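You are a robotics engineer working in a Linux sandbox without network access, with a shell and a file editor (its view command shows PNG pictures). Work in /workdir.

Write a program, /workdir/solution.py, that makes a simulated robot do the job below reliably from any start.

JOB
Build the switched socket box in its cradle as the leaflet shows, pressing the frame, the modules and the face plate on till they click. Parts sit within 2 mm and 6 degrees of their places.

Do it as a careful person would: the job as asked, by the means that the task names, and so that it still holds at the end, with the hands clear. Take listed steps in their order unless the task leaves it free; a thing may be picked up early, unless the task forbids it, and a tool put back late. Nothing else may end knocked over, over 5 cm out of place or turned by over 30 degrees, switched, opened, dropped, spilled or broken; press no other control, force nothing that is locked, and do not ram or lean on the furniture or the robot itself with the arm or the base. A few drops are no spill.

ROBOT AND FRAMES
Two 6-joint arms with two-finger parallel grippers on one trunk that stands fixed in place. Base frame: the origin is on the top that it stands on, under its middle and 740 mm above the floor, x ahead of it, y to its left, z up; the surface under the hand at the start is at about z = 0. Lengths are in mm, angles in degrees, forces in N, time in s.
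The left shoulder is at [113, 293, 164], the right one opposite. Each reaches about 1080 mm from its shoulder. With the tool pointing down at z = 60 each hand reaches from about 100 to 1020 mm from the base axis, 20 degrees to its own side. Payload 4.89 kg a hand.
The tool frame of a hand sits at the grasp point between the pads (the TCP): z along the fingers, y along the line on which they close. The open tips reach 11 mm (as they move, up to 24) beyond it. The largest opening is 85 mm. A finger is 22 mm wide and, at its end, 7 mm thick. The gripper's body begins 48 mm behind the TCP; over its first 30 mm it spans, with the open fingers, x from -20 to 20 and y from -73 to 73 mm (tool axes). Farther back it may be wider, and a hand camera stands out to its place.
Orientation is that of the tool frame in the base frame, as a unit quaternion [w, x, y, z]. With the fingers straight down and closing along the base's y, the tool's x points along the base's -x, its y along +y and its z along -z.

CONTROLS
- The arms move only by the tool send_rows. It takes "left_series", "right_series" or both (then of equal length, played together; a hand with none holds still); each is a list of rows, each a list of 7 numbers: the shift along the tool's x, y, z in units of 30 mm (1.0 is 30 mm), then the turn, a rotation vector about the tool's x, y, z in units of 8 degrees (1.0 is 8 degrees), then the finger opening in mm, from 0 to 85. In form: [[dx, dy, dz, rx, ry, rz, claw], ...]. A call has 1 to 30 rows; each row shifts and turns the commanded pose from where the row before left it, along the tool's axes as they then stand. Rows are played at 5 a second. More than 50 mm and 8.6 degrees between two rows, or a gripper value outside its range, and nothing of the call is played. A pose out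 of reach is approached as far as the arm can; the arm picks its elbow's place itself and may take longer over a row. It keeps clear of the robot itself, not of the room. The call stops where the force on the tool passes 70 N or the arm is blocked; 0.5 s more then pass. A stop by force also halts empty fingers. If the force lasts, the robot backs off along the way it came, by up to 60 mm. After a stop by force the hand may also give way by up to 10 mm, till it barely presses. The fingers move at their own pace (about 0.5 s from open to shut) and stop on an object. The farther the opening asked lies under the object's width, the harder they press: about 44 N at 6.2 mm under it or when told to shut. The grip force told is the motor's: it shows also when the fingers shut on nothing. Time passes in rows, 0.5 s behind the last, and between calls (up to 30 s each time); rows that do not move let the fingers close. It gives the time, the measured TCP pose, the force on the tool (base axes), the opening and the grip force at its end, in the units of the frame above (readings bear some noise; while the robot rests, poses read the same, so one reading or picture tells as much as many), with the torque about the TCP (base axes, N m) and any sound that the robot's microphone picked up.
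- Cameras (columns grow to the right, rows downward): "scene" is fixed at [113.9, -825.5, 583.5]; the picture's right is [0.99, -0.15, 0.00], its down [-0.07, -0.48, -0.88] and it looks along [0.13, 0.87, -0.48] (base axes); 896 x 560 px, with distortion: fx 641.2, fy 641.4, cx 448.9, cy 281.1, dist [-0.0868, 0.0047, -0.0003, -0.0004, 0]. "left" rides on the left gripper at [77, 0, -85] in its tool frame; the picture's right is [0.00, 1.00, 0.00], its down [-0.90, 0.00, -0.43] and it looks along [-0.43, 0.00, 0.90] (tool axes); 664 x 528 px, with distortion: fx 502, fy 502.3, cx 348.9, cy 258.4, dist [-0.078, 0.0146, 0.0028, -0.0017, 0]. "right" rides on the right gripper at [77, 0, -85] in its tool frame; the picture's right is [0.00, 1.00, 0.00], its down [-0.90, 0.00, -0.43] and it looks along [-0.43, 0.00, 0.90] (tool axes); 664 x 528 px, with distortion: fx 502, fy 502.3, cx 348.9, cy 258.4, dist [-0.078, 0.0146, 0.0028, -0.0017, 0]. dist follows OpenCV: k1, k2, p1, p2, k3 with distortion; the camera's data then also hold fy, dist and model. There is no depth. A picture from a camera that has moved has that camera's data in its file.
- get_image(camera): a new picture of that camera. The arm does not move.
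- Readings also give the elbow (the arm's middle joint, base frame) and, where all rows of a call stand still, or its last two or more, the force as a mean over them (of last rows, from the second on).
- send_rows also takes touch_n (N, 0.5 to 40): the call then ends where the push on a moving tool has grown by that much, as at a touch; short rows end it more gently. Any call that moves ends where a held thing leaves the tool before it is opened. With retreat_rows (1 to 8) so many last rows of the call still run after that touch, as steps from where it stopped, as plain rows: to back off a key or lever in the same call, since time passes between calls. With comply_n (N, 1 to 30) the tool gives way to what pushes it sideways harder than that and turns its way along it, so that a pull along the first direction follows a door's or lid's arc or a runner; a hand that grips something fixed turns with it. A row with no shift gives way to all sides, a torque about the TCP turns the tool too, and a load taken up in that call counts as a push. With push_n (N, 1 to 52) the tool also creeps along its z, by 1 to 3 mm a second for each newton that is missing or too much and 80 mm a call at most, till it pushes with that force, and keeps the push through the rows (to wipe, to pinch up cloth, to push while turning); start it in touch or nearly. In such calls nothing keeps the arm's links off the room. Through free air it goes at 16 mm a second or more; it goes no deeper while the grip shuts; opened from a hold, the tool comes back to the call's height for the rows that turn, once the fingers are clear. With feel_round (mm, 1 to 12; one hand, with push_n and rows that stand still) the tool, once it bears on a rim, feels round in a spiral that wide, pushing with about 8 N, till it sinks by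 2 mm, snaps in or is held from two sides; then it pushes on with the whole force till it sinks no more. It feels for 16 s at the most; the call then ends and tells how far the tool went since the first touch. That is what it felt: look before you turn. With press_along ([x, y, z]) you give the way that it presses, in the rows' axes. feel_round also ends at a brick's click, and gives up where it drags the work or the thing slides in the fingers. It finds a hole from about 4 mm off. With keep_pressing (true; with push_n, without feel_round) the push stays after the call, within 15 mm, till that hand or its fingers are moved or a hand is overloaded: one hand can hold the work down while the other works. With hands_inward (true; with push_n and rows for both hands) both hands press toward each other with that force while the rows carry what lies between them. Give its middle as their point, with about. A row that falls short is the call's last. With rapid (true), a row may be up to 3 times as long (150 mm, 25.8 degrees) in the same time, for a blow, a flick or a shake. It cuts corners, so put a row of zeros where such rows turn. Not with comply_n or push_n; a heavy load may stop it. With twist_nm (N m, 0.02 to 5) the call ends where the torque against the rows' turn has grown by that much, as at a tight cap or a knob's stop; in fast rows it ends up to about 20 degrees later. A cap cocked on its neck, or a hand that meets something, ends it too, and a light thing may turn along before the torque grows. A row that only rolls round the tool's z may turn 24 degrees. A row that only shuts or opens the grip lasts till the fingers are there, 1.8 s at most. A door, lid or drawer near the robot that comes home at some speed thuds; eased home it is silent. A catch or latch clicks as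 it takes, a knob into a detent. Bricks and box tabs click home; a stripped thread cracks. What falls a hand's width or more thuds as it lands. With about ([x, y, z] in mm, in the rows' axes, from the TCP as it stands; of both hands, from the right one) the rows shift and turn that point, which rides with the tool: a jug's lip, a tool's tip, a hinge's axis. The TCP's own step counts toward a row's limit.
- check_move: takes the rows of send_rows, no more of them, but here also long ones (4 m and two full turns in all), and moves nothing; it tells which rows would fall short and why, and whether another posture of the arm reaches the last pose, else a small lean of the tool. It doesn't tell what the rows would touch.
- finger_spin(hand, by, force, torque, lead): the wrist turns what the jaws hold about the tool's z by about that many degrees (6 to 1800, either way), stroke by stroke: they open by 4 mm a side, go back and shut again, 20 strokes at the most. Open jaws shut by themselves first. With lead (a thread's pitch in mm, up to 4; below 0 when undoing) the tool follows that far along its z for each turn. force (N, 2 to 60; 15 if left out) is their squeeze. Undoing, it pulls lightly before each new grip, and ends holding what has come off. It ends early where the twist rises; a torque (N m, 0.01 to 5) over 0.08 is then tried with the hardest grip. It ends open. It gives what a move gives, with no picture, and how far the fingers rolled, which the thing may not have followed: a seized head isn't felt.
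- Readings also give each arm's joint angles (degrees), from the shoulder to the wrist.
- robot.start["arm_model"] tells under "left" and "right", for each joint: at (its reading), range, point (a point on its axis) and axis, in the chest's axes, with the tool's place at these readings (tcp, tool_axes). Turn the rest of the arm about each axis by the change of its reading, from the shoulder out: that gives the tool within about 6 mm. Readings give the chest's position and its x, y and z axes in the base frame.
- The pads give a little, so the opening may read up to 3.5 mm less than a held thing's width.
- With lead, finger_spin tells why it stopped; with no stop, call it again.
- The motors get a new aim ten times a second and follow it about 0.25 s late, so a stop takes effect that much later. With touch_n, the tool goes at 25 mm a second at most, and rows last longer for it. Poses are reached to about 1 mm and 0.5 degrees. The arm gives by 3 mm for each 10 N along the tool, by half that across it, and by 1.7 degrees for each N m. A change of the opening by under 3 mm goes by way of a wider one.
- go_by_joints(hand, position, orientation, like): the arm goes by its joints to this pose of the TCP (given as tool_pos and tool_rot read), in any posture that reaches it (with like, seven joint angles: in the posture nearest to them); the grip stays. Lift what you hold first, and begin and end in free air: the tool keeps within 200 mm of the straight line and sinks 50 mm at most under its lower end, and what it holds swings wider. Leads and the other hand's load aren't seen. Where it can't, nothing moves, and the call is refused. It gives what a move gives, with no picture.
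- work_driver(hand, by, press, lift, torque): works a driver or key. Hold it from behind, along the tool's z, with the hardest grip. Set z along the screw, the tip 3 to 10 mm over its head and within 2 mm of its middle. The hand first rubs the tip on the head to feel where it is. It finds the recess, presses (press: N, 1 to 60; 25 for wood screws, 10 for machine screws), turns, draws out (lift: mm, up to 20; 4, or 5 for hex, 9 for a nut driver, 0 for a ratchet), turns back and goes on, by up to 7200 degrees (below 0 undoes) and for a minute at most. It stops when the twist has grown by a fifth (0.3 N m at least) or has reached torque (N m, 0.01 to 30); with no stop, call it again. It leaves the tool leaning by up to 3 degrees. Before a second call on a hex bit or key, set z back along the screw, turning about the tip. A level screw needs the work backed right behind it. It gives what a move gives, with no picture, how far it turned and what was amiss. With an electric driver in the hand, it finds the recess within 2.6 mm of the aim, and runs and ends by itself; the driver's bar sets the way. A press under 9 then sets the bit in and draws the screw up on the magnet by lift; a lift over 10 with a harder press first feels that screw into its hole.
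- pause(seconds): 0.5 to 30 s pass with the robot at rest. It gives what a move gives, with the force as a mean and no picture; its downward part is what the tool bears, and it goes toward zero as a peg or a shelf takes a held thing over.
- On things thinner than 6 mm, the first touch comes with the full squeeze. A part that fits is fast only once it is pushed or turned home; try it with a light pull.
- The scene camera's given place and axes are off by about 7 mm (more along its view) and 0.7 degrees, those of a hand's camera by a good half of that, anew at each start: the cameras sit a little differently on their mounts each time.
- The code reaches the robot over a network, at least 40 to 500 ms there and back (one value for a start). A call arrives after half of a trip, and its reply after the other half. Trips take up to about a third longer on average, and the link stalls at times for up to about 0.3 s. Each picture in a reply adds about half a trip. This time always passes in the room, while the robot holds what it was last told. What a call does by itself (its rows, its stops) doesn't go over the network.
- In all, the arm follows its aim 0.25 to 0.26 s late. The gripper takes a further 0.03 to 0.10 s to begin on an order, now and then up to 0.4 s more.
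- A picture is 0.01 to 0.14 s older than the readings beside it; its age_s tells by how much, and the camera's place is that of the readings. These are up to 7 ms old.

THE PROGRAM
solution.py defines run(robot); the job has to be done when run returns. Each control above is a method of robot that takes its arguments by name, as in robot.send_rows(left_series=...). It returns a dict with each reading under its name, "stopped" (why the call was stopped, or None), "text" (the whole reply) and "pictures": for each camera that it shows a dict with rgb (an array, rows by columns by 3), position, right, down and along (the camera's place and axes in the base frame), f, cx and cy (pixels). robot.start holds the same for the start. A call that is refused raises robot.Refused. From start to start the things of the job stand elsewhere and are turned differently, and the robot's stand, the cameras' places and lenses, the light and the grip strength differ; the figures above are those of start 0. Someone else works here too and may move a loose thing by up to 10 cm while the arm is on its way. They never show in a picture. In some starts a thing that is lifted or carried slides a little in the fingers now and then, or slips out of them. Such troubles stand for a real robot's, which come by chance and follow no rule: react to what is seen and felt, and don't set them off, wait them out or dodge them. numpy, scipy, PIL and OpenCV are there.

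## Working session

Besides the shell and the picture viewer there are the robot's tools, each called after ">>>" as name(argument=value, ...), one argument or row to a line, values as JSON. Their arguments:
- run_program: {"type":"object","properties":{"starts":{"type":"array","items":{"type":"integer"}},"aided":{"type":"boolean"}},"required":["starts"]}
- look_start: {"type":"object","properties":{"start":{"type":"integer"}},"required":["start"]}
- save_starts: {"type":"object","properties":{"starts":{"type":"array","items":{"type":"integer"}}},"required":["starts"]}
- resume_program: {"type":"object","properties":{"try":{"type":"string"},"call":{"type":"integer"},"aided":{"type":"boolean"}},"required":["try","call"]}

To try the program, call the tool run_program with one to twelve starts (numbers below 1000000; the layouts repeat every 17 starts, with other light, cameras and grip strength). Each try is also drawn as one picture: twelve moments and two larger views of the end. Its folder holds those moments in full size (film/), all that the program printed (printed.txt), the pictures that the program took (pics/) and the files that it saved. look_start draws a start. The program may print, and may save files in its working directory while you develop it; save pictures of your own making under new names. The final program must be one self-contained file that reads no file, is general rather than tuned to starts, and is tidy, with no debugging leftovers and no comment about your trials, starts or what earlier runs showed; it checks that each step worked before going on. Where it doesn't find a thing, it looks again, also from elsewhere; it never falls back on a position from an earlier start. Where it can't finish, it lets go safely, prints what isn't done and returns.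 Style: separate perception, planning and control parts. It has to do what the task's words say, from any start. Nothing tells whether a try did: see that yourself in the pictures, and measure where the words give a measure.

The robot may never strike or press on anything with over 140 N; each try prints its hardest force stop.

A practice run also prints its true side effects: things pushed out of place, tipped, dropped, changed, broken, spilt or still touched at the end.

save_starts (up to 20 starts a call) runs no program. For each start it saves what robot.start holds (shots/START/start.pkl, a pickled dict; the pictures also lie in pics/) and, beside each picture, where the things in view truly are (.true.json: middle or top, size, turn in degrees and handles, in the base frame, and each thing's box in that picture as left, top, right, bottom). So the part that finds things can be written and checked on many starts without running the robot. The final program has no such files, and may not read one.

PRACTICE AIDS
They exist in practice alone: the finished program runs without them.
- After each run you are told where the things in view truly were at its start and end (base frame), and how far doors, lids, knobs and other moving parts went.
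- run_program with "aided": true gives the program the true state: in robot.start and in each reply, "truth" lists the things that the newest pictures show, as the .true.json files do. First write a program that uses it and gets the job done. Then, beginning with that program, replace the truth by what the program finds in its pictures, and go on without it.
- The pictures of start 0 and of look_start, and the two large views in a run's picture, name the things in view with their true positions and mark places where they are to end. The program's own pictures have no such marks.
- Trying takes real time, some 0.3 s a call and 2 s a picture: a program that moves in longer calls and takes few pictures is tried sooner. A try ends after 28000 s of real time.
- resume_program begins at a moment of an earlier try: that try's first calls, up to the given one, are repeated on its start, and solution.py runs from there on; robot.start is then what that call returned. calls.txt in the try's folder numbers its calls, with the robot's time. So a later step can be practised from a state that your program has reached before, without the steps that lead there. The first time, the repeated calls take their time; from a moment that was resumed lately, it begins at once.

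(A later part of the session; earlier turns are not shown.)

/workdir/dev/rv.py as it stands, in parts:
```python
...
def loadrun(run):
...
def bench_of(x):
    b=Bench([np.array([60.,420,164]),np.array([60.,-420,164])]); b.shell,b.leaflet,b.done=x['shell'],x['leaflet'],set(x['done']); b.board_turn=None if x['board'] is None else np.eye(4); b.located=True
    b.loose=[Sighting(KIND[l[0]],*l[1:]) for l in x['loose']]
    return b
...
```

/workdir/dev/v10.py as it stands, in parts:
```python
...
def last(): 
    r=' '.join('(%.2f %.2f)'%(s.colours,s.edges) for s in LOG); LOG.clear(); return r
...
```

>>> run_program(
  starts=[204,205,206,209,210,213,214,219,220,112,116,105],
  aided=true,
)

```text
start 204: the program ran to its end; ended at 566 s after 377 calls; force stops 0; side effects: none; picture: runs/022_start204/film.png
truly, at the start (base frame, mm): green terminal block middle [108.0, 264.0, 8.0], turned -95.0 degrees; black cord entry middle [322.0, 173.0, 18.0], turned -129.0 degrees; black cord entry middle [453.0, 136.0, 9.0], turned -30.0 degrees; grey mounting frame middle [355.0, 265.0, 23.0], turned -90.0 degrees; outlet module middle [141.0, 143.0, 14.0], turned -153.0 degrees; red switch module middle [359.0, -88.0, 24.0], turned -9.0 degrees; red switch module middle [187.0, 182.0, 10.0], turned -56.0 degrees; outlet module middle [424.0, -44.0, 23.0], turned 52.0 degrees; face plate middle [313.0, -287.0, 8.0], turned 7.0 degrees; socket leaflet middle [600.0, 70.0, 133.0], turned -86.0 degrees; red connector middle [540.0, 530.0, 7.0], turned -179.0 degrees; red lead plug middle [543.0, 570.0, 8.0], turned -178.0 degrees; yellow connector middle [520.0, 605.0, 7.0], turned 172.0 degrees; yellow lead plug middle [523.0, 645.0, 8.0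], turned 180.0 degrees; red lead middle [387.0, 551.0, 3.0]; yellow lead middle [367.0, 625.0, 3.0]
truly, at the end (base frame, mm): black cord entry middle [257.0, 48.0, 30.0], turned 90.0 degrees; black cord entry middle [257.0, 103.0, 30.0], turned 90.0 degrees; outlet module middle [286.0, 109.0, 42.0], turned -90.0 degrees; red switch module middle [285.0, 87.0, 43.0], turned -90.0 degrees; red switch module middle [286.0, 65.0, 43.0], turned -90.0 degrees; outlet module middle [286.0, 43.0, 42.0], turned 90.0 degrees; face plate middle [286.0, 76.0, 47.0], turned 90.0 degrees; socket back shell middle [286.0, 76.0, 27.0], turned -90.0 degrees; socket work board middle [330.0, 75.0, 10.0], turned -90.0 degrees; blue lead middle [387.0, -400.0, 3.0]
The socket box is built.

start 205: the program ran to its end; ended at 670 s after 414 calls; force stops 0; side effects: none; picture: runs/022_start205/film.png
truly, at the start (base frame, mm): green terminal block middle [281.0, 332.0, 8.0], turned -19.0 degrees; black cord entry middle [289.0, -41.0, 18.0], turned -141.0 degrees; grey mounting frame middle [305.0, 215.0, 23.0], turned -90.0 degrees; outlet module middle [379.0, 73.0, 23.0], turned 68.0 degrees; red switch module middle [384.0, -294.0, 15.0], turned 93.0 degrees; red switch module middle [194.0, -322.0, 15.0], turned -151.0 degrees; outlet module middle [368.0, -36.0, 23.0], turned -177.0 degrees; face plate middle [343.0, -173.0, 17.0], turned -68.0 degrees; socket leaflet middle [537.0, -38.0, 133.0], turned -90.0 degrees; blue lead plug middle [493.0, -430.0, 8.0], turned 179.0 degrees; blue connector middle [490.0, -470.0, 7.0], turned 180.0 degrees; green lead plug middle [473.0, -510.0, 8.0], turned 180.0 degrees; socket work board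 middle [280.0, 25.0, 10.0], turned -90.0 degrees; green connector middle [470.0, -550.0, 7.0], turned 169.0 degrees; blue lead middle [337.0, -450.0, 3.0]; socket back shell middle [235.0, 25.0, 27.0], turned -90.0 degrees
truly, at the end (base frame, mm): black cord entry middle [211.0, -7.0, 30.0], turned 90.0 degrees; black cord entry middle [211.0, 50.0, 30.0], turned 90.0 degrees; grey mounting frame middle [240.0, 22.0, 43.0], turned -90.0 degrees; outlet module middle [240.0, -11.0, 42.0], turned -90.0 degrees; red switch module middle [240.0, 33.0, 43.0], turned -90.0 degrees; red switch module middle [240.0, 11.0, 43.0], turned 90.0 degrees; outlet module middle [240.0, 55.0, 42.0], turned -90.0 degrees; face plate middle [240.0, 22.0, 47.0], turned -90.0 degrees; socket back shell middle [240.0, 22.0, 27.0], turned -90.0 degrees; socket work board middle [285.0, 22.0, 10.0], turned -90.0 degrees; folded blue t-shirt middle [57.0, -720.0, 31.0], turned -89.0 degrees; socket leaflet middle [537.0, -38.0, 133.0], turned -90.0 degrees
The socket box is built.

start 206: the program ran to its end; ended at 548 s after 353 calls; force stops 0; side effects: none; picture: runs/022_start206/film.png
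truly, at the start (base frame, mm): green terminal block middle [365.0, 289.0, 8.0], turned 4.0 degrees; black cord entry middle [368.0, -154.0, 18.0], turned -170.0 degrees; black cord entry middle [189.0, 169.0, 9.0], turned -126.0 degrees; grey mounting frame middle [355.0, 165.0, 23.0], turned -90.0 degrees; red switch module middle [195.0, 37.0, 15.0], turned 8.0 degrees; outlet module middle [410.0, -72.0, 23.0], turned 23.0 degrees; face plate middle [355.0, -287.0, 17.0], turned -90.0 degrees; socket leaflet middle [606.0, 36.0, 133.0], turned -86.0 degrees; blue lead plug middle [543.0, -480.0, 8.0], turned 179.0 degrees; blue connector middle [540.0, -520.0, 7.0], turned 180.0 degrees; socket work board middle [330.0, -25.0, 10.0], turned -90.0 degrees; blue lead middle [387.0, -500.0, 3.0]; socket back shell middle [285.0, -25.0, 27.0], turned -90.0 degrees; red connector middle [540.0, 430.0, 7.0], turned -179.0 degrees; green lead plug middle [523.0, -560.0, 8.0], turned 180.0 degrees; red lead plug middle [543.0, 470.0, 8.0], turned -178.0 degrees
truly, at the end (base frame, mm): black cord entry middle [257.0, 3.0, 30.0], turned -90.0 degrees; black cord entry middle [257.0, -52.0, 30.0], turned 90.0 degrees; grey mounting frame middle [285.0, -25.0, 43.0], turned -90.0 degrees; outlet module middle [285.0, -58.0, 42.0], turned 89.0 degrees; red switch module middle [286.0, -36.0, 43.0], turned -90.0 degrees; red switch module middle [285.0, -14.0, 43.0], turned 90.0 degrees; outlet module middle [286.0, 8.0, 42.0], turned 90.0 degrees; face plate middle [285.0, -25.0, 47.0], turned -90.0 degrees; socket back shell middle [285.0, -25.0, 27.0], turned -90.0 degrees; socket work board middle [330.0, -25.0, 10.0], turned -90.0 degrees; folded blue t-shirt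 middle [107.0, -770.0, 31.0], turned -89.0 degrees
Setback: the switch no longer lies where it was seen.
The socket box is built.

start 209: the program ran to its end; ended at 522 s after 319 calls; force stops 0; side effects: none; picture: runs/022_start209/film.png
truly, at the start (base frame, mm): green terminal block middle [344.0, 123.0, 17.0], turned 76.0 degrees; black cord entry middle [393.0, 9.0, 18.0], turned -67.0 degrees; black cord entry middle [164.0, 76.0, 9.0], turned 119.0 degrees; grey mounting frame middle [355.0, 265.0, 23.0], turned -90.0 degrees; outlet module middle [206.0, -114.0, 14.0], turned 45.0 degrees; red switch module middle [332.0, -110.0, 24.0], turned -19.0 degrees; red switch module middle [394.0, 149.0, 24.0], turned -173.0 degrees; outlet module middle [145.0, -73.0, 14.0], turned -11.0 degrees; face plate middle [212.0, -297.0, 8.0], turned -123.0 degrees; blue lead plug middle [543.0, -380.0, 8.0], turned 179.0 degrees; red connector middle [540.0, 530.0, 7.0], turned -179.0 degrees; blue connector middle [540.0, -420.0, 7.0], turned 180.0 degrees; red lead plug middle [543.0, 570.0, 8.0], turned -178.0 degrees; green lead plug middle [523.0, -460.0, 8.0], turned 180.0 degrees; socket leaflet middle [602.0, 17.0, 133.0], turned -89.0 degrees; green connector middle [520.0, -500.0, 7.0], turned 169.0 degrees
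truly, at the end (base frame, mm): black cord entry middle [256.0, 104.0, 30.0], turned -90.0 degrees; black cord entry middle [256.0, 47.0, 30.0], turned 90.0 degrees; grey mounting frame middle [285.0, 76.0, 43.0], turned -90.0 degrees; outlet module middle [286.0, 109.0, 42.0], turned 90.0 degrees; red switch module middle [286.0, 64.0, 43.0], turned -90.0 degrees; red switch module middle [285.0, 87.0, 43.0], turned -89.0 degrees; outlet module middle [285.0, 42.0, 42.0], turned -90.0 degrees; face plate middle [285.0, 76.0, 47.0], turned -90.0 degrees; socket back shell middle [285.0, 76.0, 27.0], turned -90.0 degrees; socket work board middle [330.0, 75.0, 10.0], turned -90.0 degrees; socket leaflet middle [602.0, 17.0, 133.0], turned -89.0 degrees; folded blue t-shirt middle [107.0, -670.0, 31.0], turned -89.0 degrees
Setback: the outlet has slipped out of the fingers.
The socket box is built.

start 210: the program ran to its end; ended at 799 s after 492 calls; force stops 0; side effects: none; picture: runs/022_start210/film.png
truly, at the start (base frame, mm): green terminal block middle [412.0, 64.0, 17.0], turned -35.0 degrees; black cord entry middle [389.0, -225.0, 18.0], turned 46.0 degrees; black cord entry middle [337.0, -205.0, 18.0], turned 179.0 degrees; grey mounting frame middle [355.0, 65.0, 23.0], turned -90.0 degrees; outlet module middle [278.0, 22.0, 23.0], turned 17.0 degrees; red switch module middle [466.0, -234.0, 10.0], turned 159.0 degrees; outlet module middle [202.0, -307.0, 14.0], turned -87.0 degrees; face plate middle [380.0, -419.0, 15.0], turned 73.0 degrees; socket leaflet middle [593.0, -59.0, 133.0], turned -92.0 degrees; blue lead plug middle [543.0, -580.0, 8.0], turned 179.0 degrees; blue lead middle [387.0, -600.0,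 3.0]; blue connector middle [540.0, -620.0, 7.0], turned 180.0 degrees; green lead plug middle [523.0, -660.0, 8.0], turned 180.0 degrees; red connector middle [540.0, 330.0, 7.0], turned -179.0 degrees; green lead middle [367.0, -680.0, 3.0]; socket work board middle [330.0, -125.0, 10.0], turned -90.0 degrees
truly, at the end (base frame, mm): grey mounting frame middle [286.0, -125.0, 43.0], turned -90.0 degrees; outlet module middle [286.0, -92.0, 42.0], turned 90.0 degrees; red switch module middle [286.0, -137.0, 43.0], turned -90.0 degrees; red switch module middle [286.0, -114.0, 43.0], turned -90.0 degrees; outlet module middle [286.0, -159.0, 42.0], turned -90.0 degrees; face plate middle [286.0, -125.0, 47.0], turned -90.0 degrees; folded blue t-shirt middle [107.0, -870.0, 31.0], turned -89.0 degrees; socket back shell middle [286.0, -125.0, 27.0], turned -90.0 degrees; folded blue t-shirt middle [110.0, -866.0, 10.0], turned -91.0 degrees; socket work board middle [330.0, -125.0, 10.0], turned -90.0 degrees
Setback: the frame has slipped out of the fingers.
Setback: the switch has slipped out of the fingers.
The socket box is built.

start 213: the program ran to its end; ended at 771 s after 459 calls; force stops 0; side effects: none; picture: runs/022_start213/film.png
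truly, at the start (base frame, mm): green terminal block middle [202.0, -134.0, 8.0], turned 159.0 degrees; black cord entry middle [332.0, 287.0, 9.0], turned 133.0 degrees; grey mounting frame middle [355.0, 165.0, 23.0], turned -90.0 degrees; red switch module middle [345.0, -341.0, 15.0], turned -175.0 degrees; red switch module middle [240.0, -338.0, 15.0], turned -31.0 degrees; outlet module middle [189.0, -274.0, 14.0], turned 161.0 degrees; face plate middle [400.0, -241.0, 17.0], turned -152.0 degrees; blue lead plug middle [543.0, -480.0, 8.0], turned 179.0 degrees; socket leaflet middle [605.0, 37.0, 133.0], turned -88.0 degrees; blue connector middle [540.0, -520.0, 7.0], turned 180.0 degrees; green lead plug middle [523.0, -560.0, 8.0], turned 180.0 degrees; blue lead middle [387.0, -500.0, 3.0]; green connector middle [520.0, -600.0, 7.0], turned 169.0 degrees; green lead middle [367.0, -580.0, 3.0]; black lead plug middle [583.0, -665.0, 8.0], turned 180.0 degrees; black lead middle [427.0, -685.0, 3.0]
truly, at the end (base frame, mm): grey mounting frame middle [286.0, -25.0, 43.0], turned -90.0 degrees; outlet module middle [286.0, -59.0, 42.0], turned -90.0 degrees; red switch module middle [286.0, -14.0, 43.0], turned -90.0 degrees; red switch module middle [286.0, -36.0, 43.0], turned -90.0 degrees; outlet module middle [286.0, 8.0, 42.0], turned -90.0 degrees; face plate middle [286.0, -25.0, 47.0], turned -90.0 degrees; socket back shell middle [286.0, -25.0, 27.0], turned -90.0 degrees; socket work board middle [330.0, -26.0, 10.0], turned -90.0 degrees; folded blue t-shirt middle [107.0, -770.0, 31.0], turned -89.0 degrees; folded blue t-shirt middle [110.0, -766.0, 10.0], turned -91.0 degrees
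Setback: the fingers met something at the outlet.
Setback: the fingers met something at the outlet.
Setback: the outlet has slipped out of the fingers.
The socket box is built.

start 214: the program ran to its end; ended at 697 s after 463 calls; force stops 0; side effects: none; picture: runs/022_start214/film.png
truly, at the start (base frame, mm): green terminal block middle [354.0, 94.0, 7.0], turned -110.0 degrees; black cord entry middle [21.0, -112.0, 9.0], turned 152.0 degrees; grey mounting frame middle [255.0, 165.0, 23.0], turned -90.0 degrees; outlet module middle [1.0, -220.0, 14.0], turned 94.0 degrees; red switch module middle [131.0, 94.0, 24.0], turned -161.0 degrees; red switch module middle [296.0, 19.0, 24.0], turned 170.0 degrees; outlet module middle [327.0, -162.0, 23.0], turned 89.0 degrees; face plate middle [299.0, -243.0, 17.0], turned 28.0 degrees; socket leaflet middle [511.0, -18.0, 133.0], turned -91.0 degrees; blue lead plug middle [443.0, -480.0, 8.0], turned 179.0 degrees; blue connector middle [440.0, -520.0, 7.0], turned 180.0 degrees; red connector middle [440.0, 430.0, 7.0], turned -179.0 degrees; red lead plug middle [443.0, 470.0, 8.0], turned -178.0 degrees
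truly, at the end (base frame, mm): black cord entry middle [157.0, 2.0, 30.0], turned 90.0 degrees; black cord entry middle [157.0, -54.0, 30.0], turned 90.0 degrees; grey mounting frame middle [186.0, -25.0, 43.0], turned -90.0 degrees; outlet module middle [186.0, -58.0, 42.0], turned -90.0 degrees; red switch module middle [186.0, -36.0, 43.0], turned 90.0 degrees; red switch module middle [186.0, -14.0, 43.0], turned -90.0 degrees; outlet module middle [186.0, 8.0, 42.0], turned -90.0 degrees; face plate middle [186.0, -25.0, 47.0], turned 90.0 degrees; socket back shell middle [186.0, -25.0, 27.0], turned -90.0 degrees; socket work board middle [230.0, -25.0, 10.0], turned -90.0 degrees; socket leaflet middle [511.0, -18.0, 133.0], turned -91.0 degrees
Setback: the fingers met something at the terminal block.
Setback: the frame has slipped out of the fingers.
Setback: the switch no longer lies where it was seen.
The socket box is built.

start 219: the program ran to its end; ended at 601 s after 363 calls; force stops 0; side effects: none; picture: runs/022_start219/film.png
truly, at the start (base frame, mm): green terminal block middle [247.0, 226.0, 17.0], turned -179.0 degrees; black cord entry middle [376.0, 164.0, 18.0], turned -28.0 degrees; grey mounting frame middle [305.0, 215.0, 23.0], turned -90.0 degrees; outlet module middle [400.0, 41.0, 18.0], turned -104.0 degrees; red switch module middle [75.0, -127.0, 15.0], turned 47.0 degrees; red switch module middle [311.0, 55.0, 24.0], turned 95.0 degrees; outlet module middle [228.0, -367.0, 14.0], turned 60.0 degrees; face plate middle [374.0, -63.0, 17.0], turned -112.0 degrees; socket leaflet middle [564.0, 143.0, 133.0], turned -89.0 degrees; red connector middle [490.0, 480.0, 7.0], turned -179.0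 degrees; red lead plug middle [493.0, 520.0, 8.0], turned -178.0 degrees; red lead middle [337.0, 501.0, 3.0]; yellow connector middle [470.0, 555.0, 7.0], turned 172.0 degrees; socket work board middle [280.0, 25.0, 10.0], turned -90.0 degrees; yellow lead plug middle [473.0, 595.0, 8.0], turned 180.0 degrees; socket back shell middle [235.0, 25.0, 27.0], turned -90.0 degrees
truly, at the end (base frame, mm): black cord entry middle [206.0, -3.0, 30.0], turned -90.0 degrees; black cord entry middle [206.0, 53.0, 30.0], turned 90.0 degrees; grey mounting frame middle [235.0, 25.0, 43.0], turned -90.0 degrees; outlet module middle [236.0, 58.0, 42.0], turned -90.0 degrees; red switch module middle [236.0, 14.0, 43.0], turned -90.0 degrees; red switch module middle [236.0, 36.0, 43.0], turned 90.0 degrees; outlet module middle [235.0, -8.0, 42.0], turned -90.0 degrees; face plate middle [235.0, 25.0, 47.0], turned -90.0 degrees; socket back shell middle [235.0, 25.0, 27.0], turned -90.0 degrees; socket work board middle [280.0, 25.0, 10.0], turned -90.0 degrees
The socket box is built.

start 220: the program ran to its end; ended at 486 s after 348 calls; force stops 0; side effects: none; picture: runs/022_start220/film.png
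truly, at the start (base frame, mm): green terminal block middle [137.0, -214.0, 8.0], turned -160.0 degrees; black cord entry middle [282.0, 154.0, 18.0], turned 158.0 degrees; black cord entry middle [139.0, -130.0, 9.0], turned -4.0 degrees; grey mounting frame middle [305.0, 65.0, 23.0], turned -90.0 degrees; outlet module middle [372.0, -220.0, 23.0], turned -65.0 degrees; red switch module middle [329.0, -46.0, 24.0], turned -26.0 degrees; red switch module middle [339.0, -141.0, 24.0], turned -112.0 degrees; outlet module middle [404.0, -142.0, 14.0], turned -151.0 degrees; face plate middle [346.0, -408.0, 16.0], turned -59.0 degrees; socket leaflet middle [564.0, -126.0, 133.0], turned -91.0 degrees; socket work board middle [280.0, -125.0, 10.0], turned -90.0 degrees; socket back shell middle [235.0, -125.0, 27.0], turned -90.0 degrees; blue lead plug middle [493.0, -580.0, 8.0], turned 179.0 degrees; blue lead middle [337.0, -600.0, 3.0]; blue connector middle [490.0, -620.0, 7.0], turned 180.0 degrees; green lead plug middle [473.0, -660.0, 8.0], turned 180.0 degrees
truly, at the end (base frame, mm): grey mounting frame middle [235.0, -126.0, 43.0], turned -90.0 degrees; outlet module middle [235.0, -93.0, 42.0], turned -90.0 degrees; red switch module middle [235.0, -115.0, 43.0], turned 90.0 degrees; red switch module middle [235.0, -137.0, 43.0], turned -90.0 degrees; outlet module middle [235.0, -159.0, 42.0], turned 90.0 degrees; face plate middle [235.0, -126.0, 47.0], turned 90.0 degrees; folded blue t-shirt middle [57.0, -870.0, 31.0], turned -89.0 degrees; socket back shell middle [235.0, -126.0, 27.0], turned -90.0 degrees; folded blue t-shirt middle [60.0, -866.0, 10.0], turned -91.0 degrees; socket work board middle [280.0, -125.0, 10.0], turned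 -90.0 degrees
Setback: the face plate has slipped out of the fingers.
The socket box is built.

start 112: the program ran to its end; ended at 599 s after 386 calls; force stops 0; side effects: none; picture: runs/022_start112/film.png
truly, at the start (base frame, mm): green terminal block middle [354.0, 94.0, 7.0], turned -110.0 degrees; black cord entry middle [21.0, -112.0, 9.0], turned 152.0 degrees; black cord entry middle [122.0, 305.0, 9.0], turned -123.0 degrees; grey mounting frame middle [255.0, 165.0, 23.0], turned -90.0 degrees; outlet module middle [1.0, -220.0, 14.0], turned 94.0 degrees; red switch module middle [131.0, 94.0, 24.0], turned -161.0 degrees; red switch module middle [296.0, 19.0, 24.0], turned 170.0 degrees; outlet module middle [327.0, -162.0, 23.0], turned 89.0 degrees; face plate middle [299.0, -243.0, 17.0], turned 28.0 degrees; socket leaflet middle [511.0, -18.0, 133.0], turned -91.0 degrees; blue lead plug middle [443.0, -480.0, 8.0], turned 179.0 degrees; red connector middle [440.0, 430.0, 7.0], turned -179.0 degrees; blue connector middle [440.0, -520.0, 7.0], turned 180.0 degrees; red lead plug middle [443.0, 470.0, 8.0], turned -178.0 degrees; green lead plug middle [423.0, -560.0, 8.0], turned 180.0 degrees; socket work board middle [230.0, -25.0, 10.0], turned -90.0 degrees
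truly, at the end (base frame, mm): black cord entry middle [157.0, 3.0, 30.0], turned 90.0 degrees; black cord entry middle [157.0, -53.0, 30.0], turned 90.0 degrees; grey mounting frame middle [186.0, -25.0, 43.0], turned -90.0 degrees; outlet module middle [186.0, -58.0, 42.0], turned -90.0 degrees; red switch module middle [186.0, -14.0, 43.0], turned 90.0 degrees; red switch module middle [186.0, -36.0, 43.0], turned 90.0 degrees; outlet module middle [186.0, 8.0, 42.0], turned -90.0 degrees; face plate middle [186.0, -25.0, 47.0], turned 90.0 degrees; socket back shell middle [186.0, -25.0, 27.0], turned -90.0 degrees; socket work board middle [230.0, -25.0, 10.0], turned -90.0 degrees; socket leaflet middle [525.0, -18.0, 133.0], turned -91.0 degrees
Setback: the terminal block no longer lies where it was seen.
The socket box is built.

start 116: the program ran to its end; ended at 1064 s after 741 calls; force stops 0; side effects: none; picture: runs/022_start116/film.png
truly, at the start (base frame, mm): green terminal block middle [324.0, -218.0, 17.0], turned -11.0 degrees; black cord entry middle [193.0, 250.0, 9.0], turned -139.0 degrees; black cord entry middle [205.0, 336.0, 9.0], turned -7.0 degrees; grey mounting frame middle [355.0, 165.0, 23.0], turned -90.0 degrees; outlet module middle [206.0, -320.0, 14.0], turned 138.0 degrees; red switch module middle [197.0, -190.0, 15.0], turned -134.0 degrees; red switch module middle [374.0, -153.0, 24.0], turned -88.0 degrees; outlet module middle [313.0, -293.0, 23.0], turned 132.0 degrees; face plate middle [386.0, -298.0, 17.0], turned 90.0 degrees; socket leaflet middle [607.0, -66.0, 133.0], turned -94.0 degrees; socket work board middle [330.0, -25.0, 10.0], turned -90.0 degrees; socket back shell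 middle [285.0, -25.0, 27.0], turned -90.0 degrees; blue lead plug middle [543.0, -480.0, 8.0], turned 179.0 degrees; blue lead middle [387.0, -500.0, 3.0]; blue connector middle [540.0, -520.0, 7.0], turned 180.0 degrees; green lead plug middle [523.0, -560.0, 8.0], turned 180.0 degrees
truly, at the end (base frame, mm): green terminal block middle [286.0, -25.0, 20.0], turned 90.0 degrees; black cord entry middle [255.0, 2.0, 30.0], turned -90.0 degrees; black cord entry middle [256.0, -54.0, 30.0], turned -90.0 degrees; grey mounting frame middle [287.0, -26.0, 46.0], turned -93.0 degrees; outlet module middle [206.0, -320.0, 14.0], turned 138.0 degrees; red switch module middle [197.0, -190.0, 15.0], turned -134.0 degrees; red switch module middle [374.0, -153.0, 24.0], turned -88.0 degrees; outlet module middle [313.0, -294.0, 23.0], turned 132.0 degrees; face plate middle [386.0, -298.0, 17.0], turned 90.0 degrees; folded blue t-shirt middle [107.0, -770.0, 31.0], turned -89.0 degrees
Setback: the frame has slipped out of the fingers.
Setback: the frame is not in its place.
Setback: the terminal block has come out of its place.
Setback: the terminal block is not in its place.
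Setback: no terminal block is to be found.
Setback: no terminal block is to be found.
Setback: no terminal block is to be found.
Setback: no terminal block is to be found.
Not fitted: terminal block, frame, switch, switch, outlet, outlet, face plate.

start 105: the program ran to its end; ended at 568 s after 364 calls; force stops 0; side effects: none; picture: runs/022_start105/film.png
truly, at the start (base frame, mm): green terminal block middle [191.0, -159.0, 8.0], turned 47.0 degrees; black cord entry middle [359.0, -37.0, 18.0], turned -82.0 degrees; black cord entry middle [191.0, 94.0, 9.0], turned -73.0 degrees; grey mounting frame middle [355.0, 115.0, 23.0], turned -90.0 degrees; red switch module middle [423.0, -50.0, 24.0], turned 121.0 degrees; red switch module middle [325.0, -169.0, 24.0], turned -163.0 degrees; outlet module middle [432.0, -161.0, 23.0], turned 48.0 degrees; face plate middle [415.0, -262.0, 17.0], turned 92.0 degrees; socket back shell middle [285.0, -75.0, 27.0], turned -90.0 degrees; socket work board middle [330.0, -75.0, 10.0], turned -90.0 degrees; socket leaflet middle [595.0, -42.0, 133.0], turned -89.0 degrees; blue lead middle [387.0, -550.0, 3.0]; blue lead plug middle [543.0, -530.0, 8.0], turned 179.0 degrees; blue connector middle [540.0, -570.0, 7.0], turned 180.0 degrees; green lead middle [367.0, -630.0, 3.0]; green lead plug middle [523.0, -610.0, 8.0], turned 180.0 degrees
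truly, at the end (base frame, mm): black cord entry middle [256.0, -103.0, 30.0], turned 90.0 degrees; black cord entry middle [257.0, -47.0, 30.0], turned -90.0 degrees; grey mounting frame middle [285.0, -75.0, 43.0], turned -90.0 degrees; outlet module middle [285.0, -108.0, 42.0], turned 90.0 degrees; red switch module middle [286.0, -64.0, 43.0], turned -90.0 degrees; red switch module middle [285.0, -86.0, 43.0], turned 90.0 degrees; outlet module middle [285.0, -42.0, 42.0], turned 90.0 degrees; face plate middle [285.0, -75.0, 47.0], turned 90.0 degrees; socket back shell middle [285.0, -75.0, 27.0], turned -90.0 degrees; socket work board middle [330.0, -75.0, 10.0], turned -90.0 degrees; folded blue t-shirt middle [107.0, -820.0, 31.0], turned -89.0 degrees; folded blue t-shirt middle [110.0, -816.0, 10.0], turned -91.0 degrees
The socket box is built.
```

```bash
cd /workdir/dev; grep -n "fetch 3" ../runs/022_start116/log.txt | head -2; ./L 022_start116 140 260 | cut -c1-170 | head -70
```

```text
86: 143   214  fetch 3
 143 214 shell V143 q0.85 P[284.1 -25.8 9.1] h-90.2
 143 214 state 0 [V140 V143] SEATED <term [286. -26. 20.] t1 c0.39 e0.55 s1.0> <term [286. -26. 20.] t1 c0.39 e0.57 s1.0> [ 0.1 0.1 0. -0.4 -0.7 0.2]
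 143 214 state 1 [V140 V143] SEATED <entry [255. 2. 30.] t0 c0.36 e0.85 s0.9> <entry [255. 2. 30.] t0 c0.36 e0.85 s0.9> [ 0. -0.5 -0. -0.2 -0.3 1. ]
 143 214 state 2 [V140 V143] SEATED <entry [255. -54. 30.] t0 c0.39 e0.89 s1.0> <entry [255. -54. 30.] t0 c0.39 e0.89 s1.0> [ 0.4 -0. 0.1 0.1 0.1 -0.2]
 143 214 fetch 3
 143 214 inspect <frame [354. 165. 22.] t0 c0.79 e0.83 s1.0>
 149 224 examined [V146 V149] <frame [354. 165. 23.] t0 c0.78 e0.80 s1.0 I>h89.9 T[-0.6 -0.5 -0.4] yaw-90 tilt0
 149 224 pick <frame [354. 165. 23.] t0 c0.78 e0.80 s1.0 I> G(w53 g67 a0 [-0. 0. 22.])
 152 230 part V152 True [<frame [354. 165. 22.] t0 c0.83 e0.69 s1.0>] h89.8 T[-0.7 -0.3 -0.5] yaw-90 tilt0
 156 236 hold V156 q0.69/0.69 in tool [ 0.6 0.2 19.1] pitch0.2 h-90.2 T[-0.6 0.5 -0.2] yaw-90 tilt0
 156 236 picked True right 53.4
 156 236 insert 3
 159 240 hold V159 q0.64/0.62 in tool [ 0.6 0.3 19.1] pitch0.2 h-90.2 T[-0.4 0.2 -0.2] yaw-90 tilt0
 159 240 shell V159 q0.82 P[283.9 -26. 8.9] h-90.2
 160 243 ! row 5 (right) the held thing left the tool; the commanded pose is now the [] [284.8, -26.2, 72.5] [0.2, 0.0, 0.7] 41.1
 160 243 SETBACK Setback('the frame has slipped out of the fingers')
 161 245 secure 3
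 167 250 shell V167 q0.41/0.41 P[284.2 -26.4 9. ] h-90.2
 167 250 state 3 [V164 V167] ENTERED <frame [286. -27. 46.] t3 c0.46 e0.60 s1.0> <frame [286. -27. 46.] t3 c0.46 e0.60 s1.0> [ 0. 2.1 3.5 -1.1 3. -2.5]
 167 250 press 3
 171 260 ! row 14 (right) [] [284.1, -24.8, 72.5] [-0.1, 0.5, 4.9] 38.9
 172 262 pressed False
 178 268 shell V178 q0.41/0.40 P[284.1 -26.1 9.1] z[ 0. -0. 1.] h-90.2
 178 268 state 3 [V175 V178] ENTERED <frame [287. -27. 46.] t3 c0.46 e0.63 s1.0> <frame [287. -27. 46.] t3 c0.46 e0.63 s1.0> [ 0.3 2.7 4. -1. 2.8 -2.3]
 178 268 SETBACK Setback('the frame is not in its place')
 178 268 check_inner_parts 3
 184 276 shell V184 q0.50 P[284.3 -25.3 9.2] z[ 0. -0. 1.] h-90.1
 184 276 state 0 [V181 V184] ASTRAY <term [286. -25. 20.] t0 c-0.11 e0.45 s1.0> <term [286. -25. 20.] t0 c-0.11 e0.46 s1.0> [ 0. -0.1 0.1 0.2 0. 0.4]
 184 276 state 1 [V181 V184] SEATED <entry [255. 3. 30.] t2 c-0.05 e0.50 s0.9> <entry [255. 3. 30.] t2 c-0.05 e0.50 s0.9> [ 0.3 -0.6 -0.4 -0.9 -1.3 0.8]
 184 276 state 2 [V181 V184] SEATED <entry [255. -54. 30.] t1 c0.01 e0.38 s1.0> <entry [255. -54. 30.] t1 c0.01 e0.38 s1.0> [ 0.8 0. -0. 0.1 -1. -0. ]
 184 276 SETBACK Setback('the term has come out of its place')
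 184 276 secure 0
 190 285 shell V190 q0.37/0.37 P[284.2 -26.2 9.1] h-90.1
 190 285 state 0 [V187 V190] ASTRAY <term [286. -26. 20.] t0 c-0.48 e0.46 s1.0> <term [286. -26. 20.] t4 c-0.47 e0.47 s1.0> [ 0.2 0.5 0.1 -0. 0.4 0.1]
 190 285 SETBACK Setback('the term is not in its place')
 190 285 fetch 0
 239 350 check: right hand would fall short: row 3, 4, 5, 6 (row 3: the arm would meet the other arm; short by 14.0 mm and 5.0 degrees; another posture of the arm reaches
 240 350 check: right hand would fall short: row 3, 4, 5, 6 (row 3: the arm would meet the other arm; short by 19.0 mm and 6.0 degrees; another posture of the arm reaches
 241 350 check: right hand would fall short: row 4, 5, 6, 7, 8 (row 4: the arm would meet the other arm; short by 8.0 mm and 3.0 degrees; another posture of the arm reach
 242 350 check: right hand would fall short: row 3, 4, 5, 6 (row 3: the arm would meet the other arm; short by 14.0 mm and 5.0 degrees; another posture of the arm reaches
 243 350 check: right hand would fall short: row 3, 4, 5, 6 (row 3: the arm would meet the other arm; short by 19.0 mm and 6.0 degrees; another posture of the arm reaches
 244 350 check: right hand would fall short: row 4, 5, 6, 7, 8 (row 4: the arm would meet the other arm; short by 8.0 mm and 3.0 degrees; another posture of the arm reach
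 244 350 no way P[227.3 350.1 170.1] z[ 0.1 0.2 -1. ] h-105.0
```

```bash
cd /workdir/dev; cat > mv.py <<'E'
# when did a thing move?  mv.py RUN name
from rv import *
R=loadrun(sys.argv[1]); last=None
for n,x in R.items():
    for t in x['truth']:
        if sys.argv[2] in t['name']:
            if last is None or np.linalg.norm(np.subtract(t['centre'],last[1]))>1.5: print(last and last[0],'->',n,t['centre'],t['yaw'],t['tilt']); last=[n,t['centre']]
            last[0]=n
E
python3 mv.py 022_start205 "work board"; python3 mv.py 022_start112 leaflet
```

```text
None -> 8 [280.0, 25.0, 10.0] -90.0 0
166 -> 174 [283.0, 23.0, 10.0] -90.0 0
203 -> 211 [285.0, 23.0, 10.0] -90.0 0
None -> 8 [511.0, -18.0, 133.0] -91.0 0
97 -> 100 [521.0, -18.0, 133.0] -91.0 0
100 -> 106 [525.0, -18.0, 133.0] -91.0 0
```

```bash
cd /workdir/dev; ./L 022_start205 150 215 | cut -c1-160; echo; ./L 022_start112 84 112 | cut -c1-190; python3 rv.py 022_start112 97 100 106; cp /tmp/a.png /tmp/b.png; python3 rv.py 022_start205 166 174 203 211
```

```text
 150 254 part V150 True [<entry [289. -41. 17.] t0 c0.86 e0.69 s1.0>] h38.5 T[-0.3 0.4 -0.7] yaw-141 tilt0
 155 261 hold V155 q0.55/0.55 in tool [-0.2 -0.3 26. ] pitch9.9 h38.3 T[ 0.4 0.6 -0.3] yaw-141 tilt3
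 155 261 picked True right 9.0
 155 261 insert 1
 158 267 hold V158 q0.54/0.61 in tool [-0.2 -0.3 26. ] pitch9.9 h-90.4 T[-0.3 -0.3 -0.7] yaw90 tilt3
 158 267 shell V158 q0.87 P[234.4 24.9 9. ] z[ 0. -0. 1.] h-90.4
 160 269 hold V160 q0.51/0.65 in tool [-0.5 0.1 26.4] pitch10.4 h-90.2 T[-0.1 0.1 -0.6] yaw90 tilt2
 160 269 shell V160 q0.79 P[234.5 25. 9.1] h-90.3
 162 272 lined [-0.5 -0.4 21.5 0.1 0.1 -0.1]
 163 274 ! row 5 (right) [] [205.5, 49.8, 71.1] [-0.1, -0.7, 0.0] 9.0
 166 276 hold V166 q0.60/0.64 in tool [-0.5 0.2 26.4] pitch10.4 h-90.3 T[ 0.4 -0.3 -1.4] yaw90 tilt2
 166 276 shell V166 q0.77 P[234.4 24.9 9. ] h-90.4
 167 278 lined [ 0.8 0.3 21.9 -0.1 -0.3 0. ]
 168 280 ! row 6 (right) [] [205.1, 47.9, 70.7] [0.9, -0.5, -1.2] 9.0
 168 280 feel_for_opening
 169 287 ! row 5 (right) it sank and bears again, or is held from two sides; the com [] [209.6, 46.2, 54.9] [0.3, 0.5, 1.1] 9.0
 169 287 let_go 8.0
 171 291 inserted False
 171 291 secure 1
 177 296 shell V177 q0.69 P[238. 22.9 9. ] z[ 0. -0. 1.] h-90.5
 177 296 state 1 [V174 V177] SEATED <entry [210. 51. 29.] t0 c0.67 e0.74 s0.9> <entry [210. 51. 29.] t0 c0.67 e0.79 s0.9> [ 0. 0.2 -0.6 -0.1 0.1 0.4]
 177 296 fetch 2
 177 296 inspect <entry [230. 150. 18.] t0 c0.50 e0.50 s1.0>
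 183 303 examined [V180 V183] <entry [233. 151. 18.] t0 c0.67 e0.90 s1.0 I>h79.4 T[ 0.4 -0.2 -0.4] yaw80 tilt0
 183 303 pick <entry [233. 151. 18.] t0 c0.67 e0.90 s1.0 I> G(w9 g23 a0 [ 0. -0. 33.])
 186 312 part V186 True [<entry [234. 151. 18.] t0 c0.54 e0.78 s1.0>] h79.6 T[ 0.7 -0.2 -0.3] yaw80 tilt0
 192 320 hold V192 q0.58/0.60 in tool [ 0.1 0.1 24.4] pitch0.1 h-100.1 T[ 0. 0.3 -0. ] yaw80 tilt1
 192 320 picked True right 8.8
 192 320 insert 2
 196 324 hold V196 q0.50/0.57 in tool [ 0.1 0.1 24.4] pitch0.1 h-90.7 T[ 0.3 0.6 -0.5] yaw89 tilt1
 196 324 shell V196 q0.67 P[238.5 23.2 9.1] h-90.5
 199 328 hold V199 q0.55/0.71 in tool [-0. 0.4 24.5] pitch0.1 h-90.7 T[0.7 0.2 0.1] yaw89 tilt1
 199 328 shell V199 q0.69 P[238.6 23. 9.1] h-90.4
 199 328 lined [ 0.1 0.1 22. -0.3 -0.1 -0.3]
 200 330 ! row 4 (right) [] [209.2, -3.1, 70.3] [-0.4, 0.3, 0.7] 8.4
 203 332 hold V203 q0.63/0.65 in tool [ 0. 0.4 24.5] pitch0.1 h-90.2 T[ 0.3 -0.4 -0.2] yaw90 tilt1
 203 332 shell V203 q0.67 P[238.7 23.3 9.1] h-90.5
 204 334 lined [ 0.1 0.1 21.9 0.2 -0.2 -0.2]
 205 336 ! row 5 (right) [] [208.7, -4.2, 68.9] [-0.7, 0.3, 1.2] 8.4
 205 336 feel_for_opening
 206 343 ! row 5 (right) it sank and bears again, or is held from two sides; the com [] [210.6, -5.8, 54.1] [-0.1, 0.9, 1.3] 8.4
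 206 343 let_go 8.0
 208 346 inserted False
 208 346 secure 2
 214 351 shell V214 q0.72 P[239.6 22.4 9. ] h-90.6
 214 351 state 2 [V211 V214] SEATED <entry [211. -5. 29.] t1 c0.72 e0.81 s0.9> <entry [211. -5. 29.] t1 c0.72 e0.81 s0.9> [-0. 0.2 -0.5 0.5 0.3 0.3]
 214 351 check_inner_parts 3

 89 138 examined [V86 V89] <term [261. -29. 26.] t90 c0.57 e0.73 s1.0 I>h146.2 T[-0.3 0.1 0.1] yaw55 tilt90
 89 138 pick <term [261. -29. 26.] t90 c0.57 e0.73 s1.0 I> G(w14 g28 a0 [ 0. -32. 23.] rest[0. 0. 1.])
 92 149 part V92 True [<term [260. -29. 26.] t90 c0.47 e0.83 s1.0>] h146.8 T[-1.1 -0.1 0.4] yaw55 tilt90
 97 155 hold V97 q0.75/0.73 in tool [ 2.9 -0.1 36. ] pitch59.1 h146.9 T[-0.1 -1.2 0.5] yaw115 tilt90
 97 155 picked True right 14.2
 97 155 lay_down P[ 0. 0. -0.2] h0.0
 100 162 hold V100 q0.92/0.93 in tool [ 2.8 -0.1 36. ] pitch59.1 h140.2 T[-0.1 0.6 0.7] yaw51 tilt0
 101 164 ! row 9 (right) [] [309.1, -64.2, 33.4] [-0.3, -0.3, 0.8] 14.2
 101 164 let_go 16.0
 103 167 inspect <term [290. -90. 16.] t0 c0.50 e0.50 s1.0>
 109 175 examined [V106 V109] <term [288. -89. 17.] t0 c0.64 e0.80 s1.0 I>h140.3 T[0.1 0. 0.3] yaw50 tilt0
 109 175 pick <term [288. -89. 17.] t0 c0.64 e0.80 s1.0 I> G(w34 g48 a0 [-0. 0. 30.])
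 112 184 part V112 True [<term [289. -89. 17.] t0 c0.59 e0.82 s1.0>] h140.3 T[ 0.7 -0.5 0.2] yaw50 tilt0
```

```bash
cd /workdir/dev; sed -n 200,290p src/30_kin.py; sed -n 1,74p src/30_kin.py; python3 - <<'E'
from rv import *
R=loadrun('022_start112'); x=R[100]; b=bench_of(x); print(x['tool'],b.leaflet,[t for t in R[97]['truth'] if 'leaf' in t['name']])
E
grep -n "^9[6-9]\|^10[0-4]\|^ *9[6-9]\b\|^ *10[0-4]\b" ../runs/022_start112/calls.txt | cut -c1-200; ls ../runs/022_start112 ../runs/022_start112/film
```

```text
        hand = np.vstack([body, carried(tool, finger_spheres(opening)[::3])])
        to_robot = min(sphere_gap(np.vstack([hand, links[index >= 2]]), self.robot_spheres), sphere_gap(hand, links[index < 3]) - BETWEEN_ARMS)
        return min(self.room(body), to_robot + self.leeway)

    def allows(self, tool, opening, load=None, margin=6.0):
        """Whether the arm, the fingers and a load (spheres in the tool frame) keep a margin at a pose."""
        if self.arm_room(tool, opening) < min(margin, 6.0) or self.finger_room(tool, opening) < margin:
            return False
        return load is None or self.room(carried(tool, load)) >= margin


def subdivide(waypoints, step, angle):
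    """The poses after the first, with more put in so that none lies farther than a step from the last."""
    path = []
    for start, end in zip(waypoints, waypoints[1:]):
        distance, turning = gap(start, end)
        count = int(np.ceil(max(distance / step, turning / angle) - 1e-6))
        path += [blend(start, end, (i + 1) / count) for i in range(count)]
    return path


def crossing(kinematics, start, end, around):
    """Poses from start to end, straight or around the arm's foot, turning the way that the joints allow."""
    first, last = kinematics.joints(start), kinematics.joints(end)
    if first is None or last is None:
        return None
    count = int(np.ceil(max(gap(start, end)[0] / 40.0, np.abs(last - first).max() / 7.0, 1.0)))
    ends = [tool[:3, 3] - kinematics.foot for tool in (start, end)]
    path = []
    for share in np.linspace(0.0, 1.0, count + 1):
        offset = ends[0] + share * (ends[1] - ends[0])
        if around:
            radius = np.interp(share, (0, 1), [np.hypot(*point[:2]) for point in ends])
            bearing = np.radians(np.interp(share, (0, 1), [heading(point) for point in ends]))
            offset[:2] = radius * np.cos(bearing), radius * np.sin(bearing)
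        path.append(pose(kinematics.forward(first + share * (last - first))[0][:3, :3], kinematics.foot + offset))
    return path


def drawn_in(kinematics, tool):
    """The pose at the same height and bearing, close to the arm's foot, with the fingers straight down."""
    offset = (tool[:3, 3] - kinematics.foot) * (1.0, 1.0, 0.0)
    upright = turned_in_place(tool, swing(tool[:3, 2], -UP))
    return shift(*(unit(offset) * 330.0 - offset)) @ upright


def routes(space, start, goal, opening, load=None, margin=8.0):
    """Free ways from start to goal, the lowest first: up, across and down."""
    kinematics = space.kinematics

    def free(path):
        stages = subdivide(path, 12.0 if min(tool[2, 3] for tool in path) < 140.0 else 30.0, 8.0)
        middle = [tool for tool in stages if min(gap(tool, start)[0], gap(tool, goal)[0]) > 14.0]
        return all(space.allows(tool, opening, load, margin) for i in (3, 1, 2, 0) for tool in middle[i::4])

    hanging = hand_spheres(np.eye(4), opening) if load is None else np.vstack([hand_spheres(np.eye(4), opening), load])
    low = max(min(start[2, 3], goal[2, 3]), *(tool[2, 3] - lowest(tool, hanging) + TRAVEL_HEIGHT + margin for tool in (start, goal)))
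    for inward, rise, around in itertools.product((False, True), (0.0, 20.0, 45.0, 90.0, 150.0, 230.0), (False, True)):
        lifted = [shift(z=max(low + rise - tool[2, 3], 0.0)) @ tool for tool in (start, goal)]
        ends = [drawn_in(kinematics, tool) for tool in lifted] if inward else lifted
        across = crossing(kinematics, *ends, around)
        if across is not None and min(lowest(tool, hanging) for tool in across) > TRAVEL_HEIGHT:
            stretches = [across, [start, lifted[0], ends[0]], [ends[1], lifted[1], goal]]
            if all(free(stretch) for stretch in stretches):
                yield stretches[1] + across + stretches[2]


def viewpoint(target, distance, yaw, lean, mount):
    """The tool pose whose camera looks at a point, leaning from straight down toward the heading yaw."""
    camera = turn("z", yaw) @ turn("y", angle_between(mount[:3, 2], UP) - lean) @ TOOL_DOWN @ mount
    return pose(camera[:3, :3], np.asarray(target) - distance * camera[:3, 2]) @ inverse(mount)


def in_sight(scene, origin, points, slack):
    """How many of the points, or what lies within a slack before them, can be seen from an origin."""
    return (cast(scene, origin, unit(points - origin))[0] > np.linalg.norm(points - origin, axis=1) - slack).sum()


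def viewpoints(space, scene, target, distance, leans, mount, near, yaws):
    """Free tool poses that show a spot as well as from above, by the order of the leans and then by the wrist's way from a pose."""
    here, points = space.kinematics.joints(near), target + box(5.0, 5.0, 0.0)
    from_above = in_sight(scene, target + 80.0 * UP, points, 1.0)
    for lean in leans:
        tools = [viewpoint(target, distance, yaw, lean, mount) for yaw in yaws]
        angles = [space.kinematics.joints(tool) for tool in tools]
        ways = [np.inf if end is None else np.abs(end - (end if here is None else here)).sum() for end in angles]
        for tool in (tools[i] for i in np.argsort(ways)):
            origin = (tool @ mount)[:3, 3]
            if space.allows(tool, 85.0, margin=9.0) and in_sight(scene, origin, points, 45.0) and in_sight(scene, origin, points, 1.0) >= from_above:
                yield tool


# ======================================================================================
# Planning: the arms' reach and clearance
# ======================================================================================

TRAVEL_HEIGHT = 44.0
BETWEEN_ARMS = 16.0


def tip_depth(opening):
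    """How far the finger tips reach beyond the tool's grasp point."""
    return float(np.interp(opening, (0, 10, 20, 30, 40, 50, 60, 70, 85), (24.1, 24.3, 24.0, 23.4, 22.4, 20.9, 18.8, 16.1, 10.5)))


def beads(capsules, spacing=30.0):
    """Spheres (x, y, z, radius) strung along capsules (start, end, radius)."""
    rows = []
    for start, end, radius in capsules:
        start, end = np.asarray(start, float), np.asarray(end, float)
        shares = np.linspace(0.0, 1.0, int(np.linalg.norm(end - start) / spacing) + 2)[:, None]
        rows.append(np.c_[start + shares * (end - start), np.full(len(shares), radius)])
    return np.vstack(rows)


def sphere_gap(first, second):
    return float((cdist(first[:, :3], second[:, :3]) - first[:, 3:] - second[:, 3]).min())


def carried(frame, spheres):
    return np.c_[apply(frame, spheres[:, :3]), spheres[:, 3]]


def lowest(frame, spheres):
    return (apply(frame, spheres[:, :3])[:, 2] - spheres[:, 3]).min()


@lru_cache(maxsize=64)
def finger_spheres(opening):
    """The two fingers in the tool frame."""
    rows = []
    for x, rise in itertools.product((-8.0, -4.0, 0.0, 4.0, 8.0), (3.0, 7.0, 11.0, 16.0, 22.0, 28.0, 34.0)):
        rows.append((x, 3.2, rise, 3.2))
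    for x, rise in itertools.product((-4.0, 0.0, 4.0), (8.5, 13.0, 17.5, 22.0, 26.5, 31.0)):
        rows.append((x, 9.4 if rise < 25.0 else 11.0, rise, 4.0))
    for x in (-10.0, 0.0, 10.0):
        rows += [(x, 11.0, 44.0, 10.0), (x, 22.0, 54.0, 10.0)]
    finger = np.array(rows)
    finger[:, 1] += opening / 2
    finger[:, 2] = tip_depth(opening) - finger[:, 2]
    return np.vstack([finger, finger * (1, -1, 1, 1)])


HAND_SPHERES = beads([((0, -54, -62), (0, 54, -62), 21.0), ((0, 0, -95), (0, 0, -140), 42.0),
                      ((77, -6, -96), (77, 6, -96), 24.0), ((40, 0, -125), (85, 0, -108), 20.0),
                      ((-55, 0, -110), (-55, 0, -125), 25.0)], 15.0)


def hand_spheres(tool, opening):
    return carried(tool, np.vstack([finger_spheres(opening), HAND_SPHERES]))


class Kinematics:
    """One six-joint arm with the elbow up and the wrist over the tool, worked out as if it were the right one."""

    LIMITS = np.array([[-165.0, 165.0], [-70.0, 100.0], [12.0, 155.0], [-60.0, 265.0], [25.0, 155.0], [-170.0, 170.0]])

    def __init__(self, model, chest):
        self.mirror = np.diag([1.0, -np.sign(model["point"][0][1]), 1.0, 1.0])
        points = apply(self.mirror, np.array(model["point"]) + chest)
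        tcp = apply(self.mirror, np.array(model["tcp"]) + chest)
        self.base = points[0]
        across = unit(points[1] - self.base)
        self.shoulder_offset, self.elbow_offset, self.wrist_offset = ((points[i] - self.base) @ across for i in (1, 3, 6))
[[ -0.33  -0.77  -0.55 310.6 ]
 [ -0.39   0.64  -0.66 -65.6 ]
 [  0.86  -0.    -0.52  43.9 ]
 [  0.     0.     0.     1.  ]] [[  1.     0.03   0.   412.  ]
 [ -0.03   1.     0.   -10.  ]
 [  0.     0.     1.     0.  ]
 [  0.     0.     0.     1.  ]] [{'name': 'socket leaflet', 'centre': [511.0, -18.0, 133.0], 'size': [420.0, 193.0, 265.0], 'yaw': -91.0, 'tilt': 0, 'foot_top_z': [0.0, 265.0]}]
96:96 155.4 s send_rows
97:97 155.5 s get_image
98:98 156.6 s check_move
99:99 161.5 s send_rows
100:100 161.6 s get_image
101:101 164.4 s send_rows
102:102 165.9 s send_rows
103:103 167.4 s send_rows
104:104 167.6 s check_move
../runs/022_start112:
calls.txt
film
film.png
log.txt
pics
printed.txt
settle.txt
solution.py
views.pkl

../runs/022_start112/film:
00_0s.png
01_29s.png
02_55s.png
03_82s.png
04_112s.png
05_149s.png
06_194s.png
07_250s.png
08_315s.png
09_394s.png
10_489s.png
11_599s.png
```

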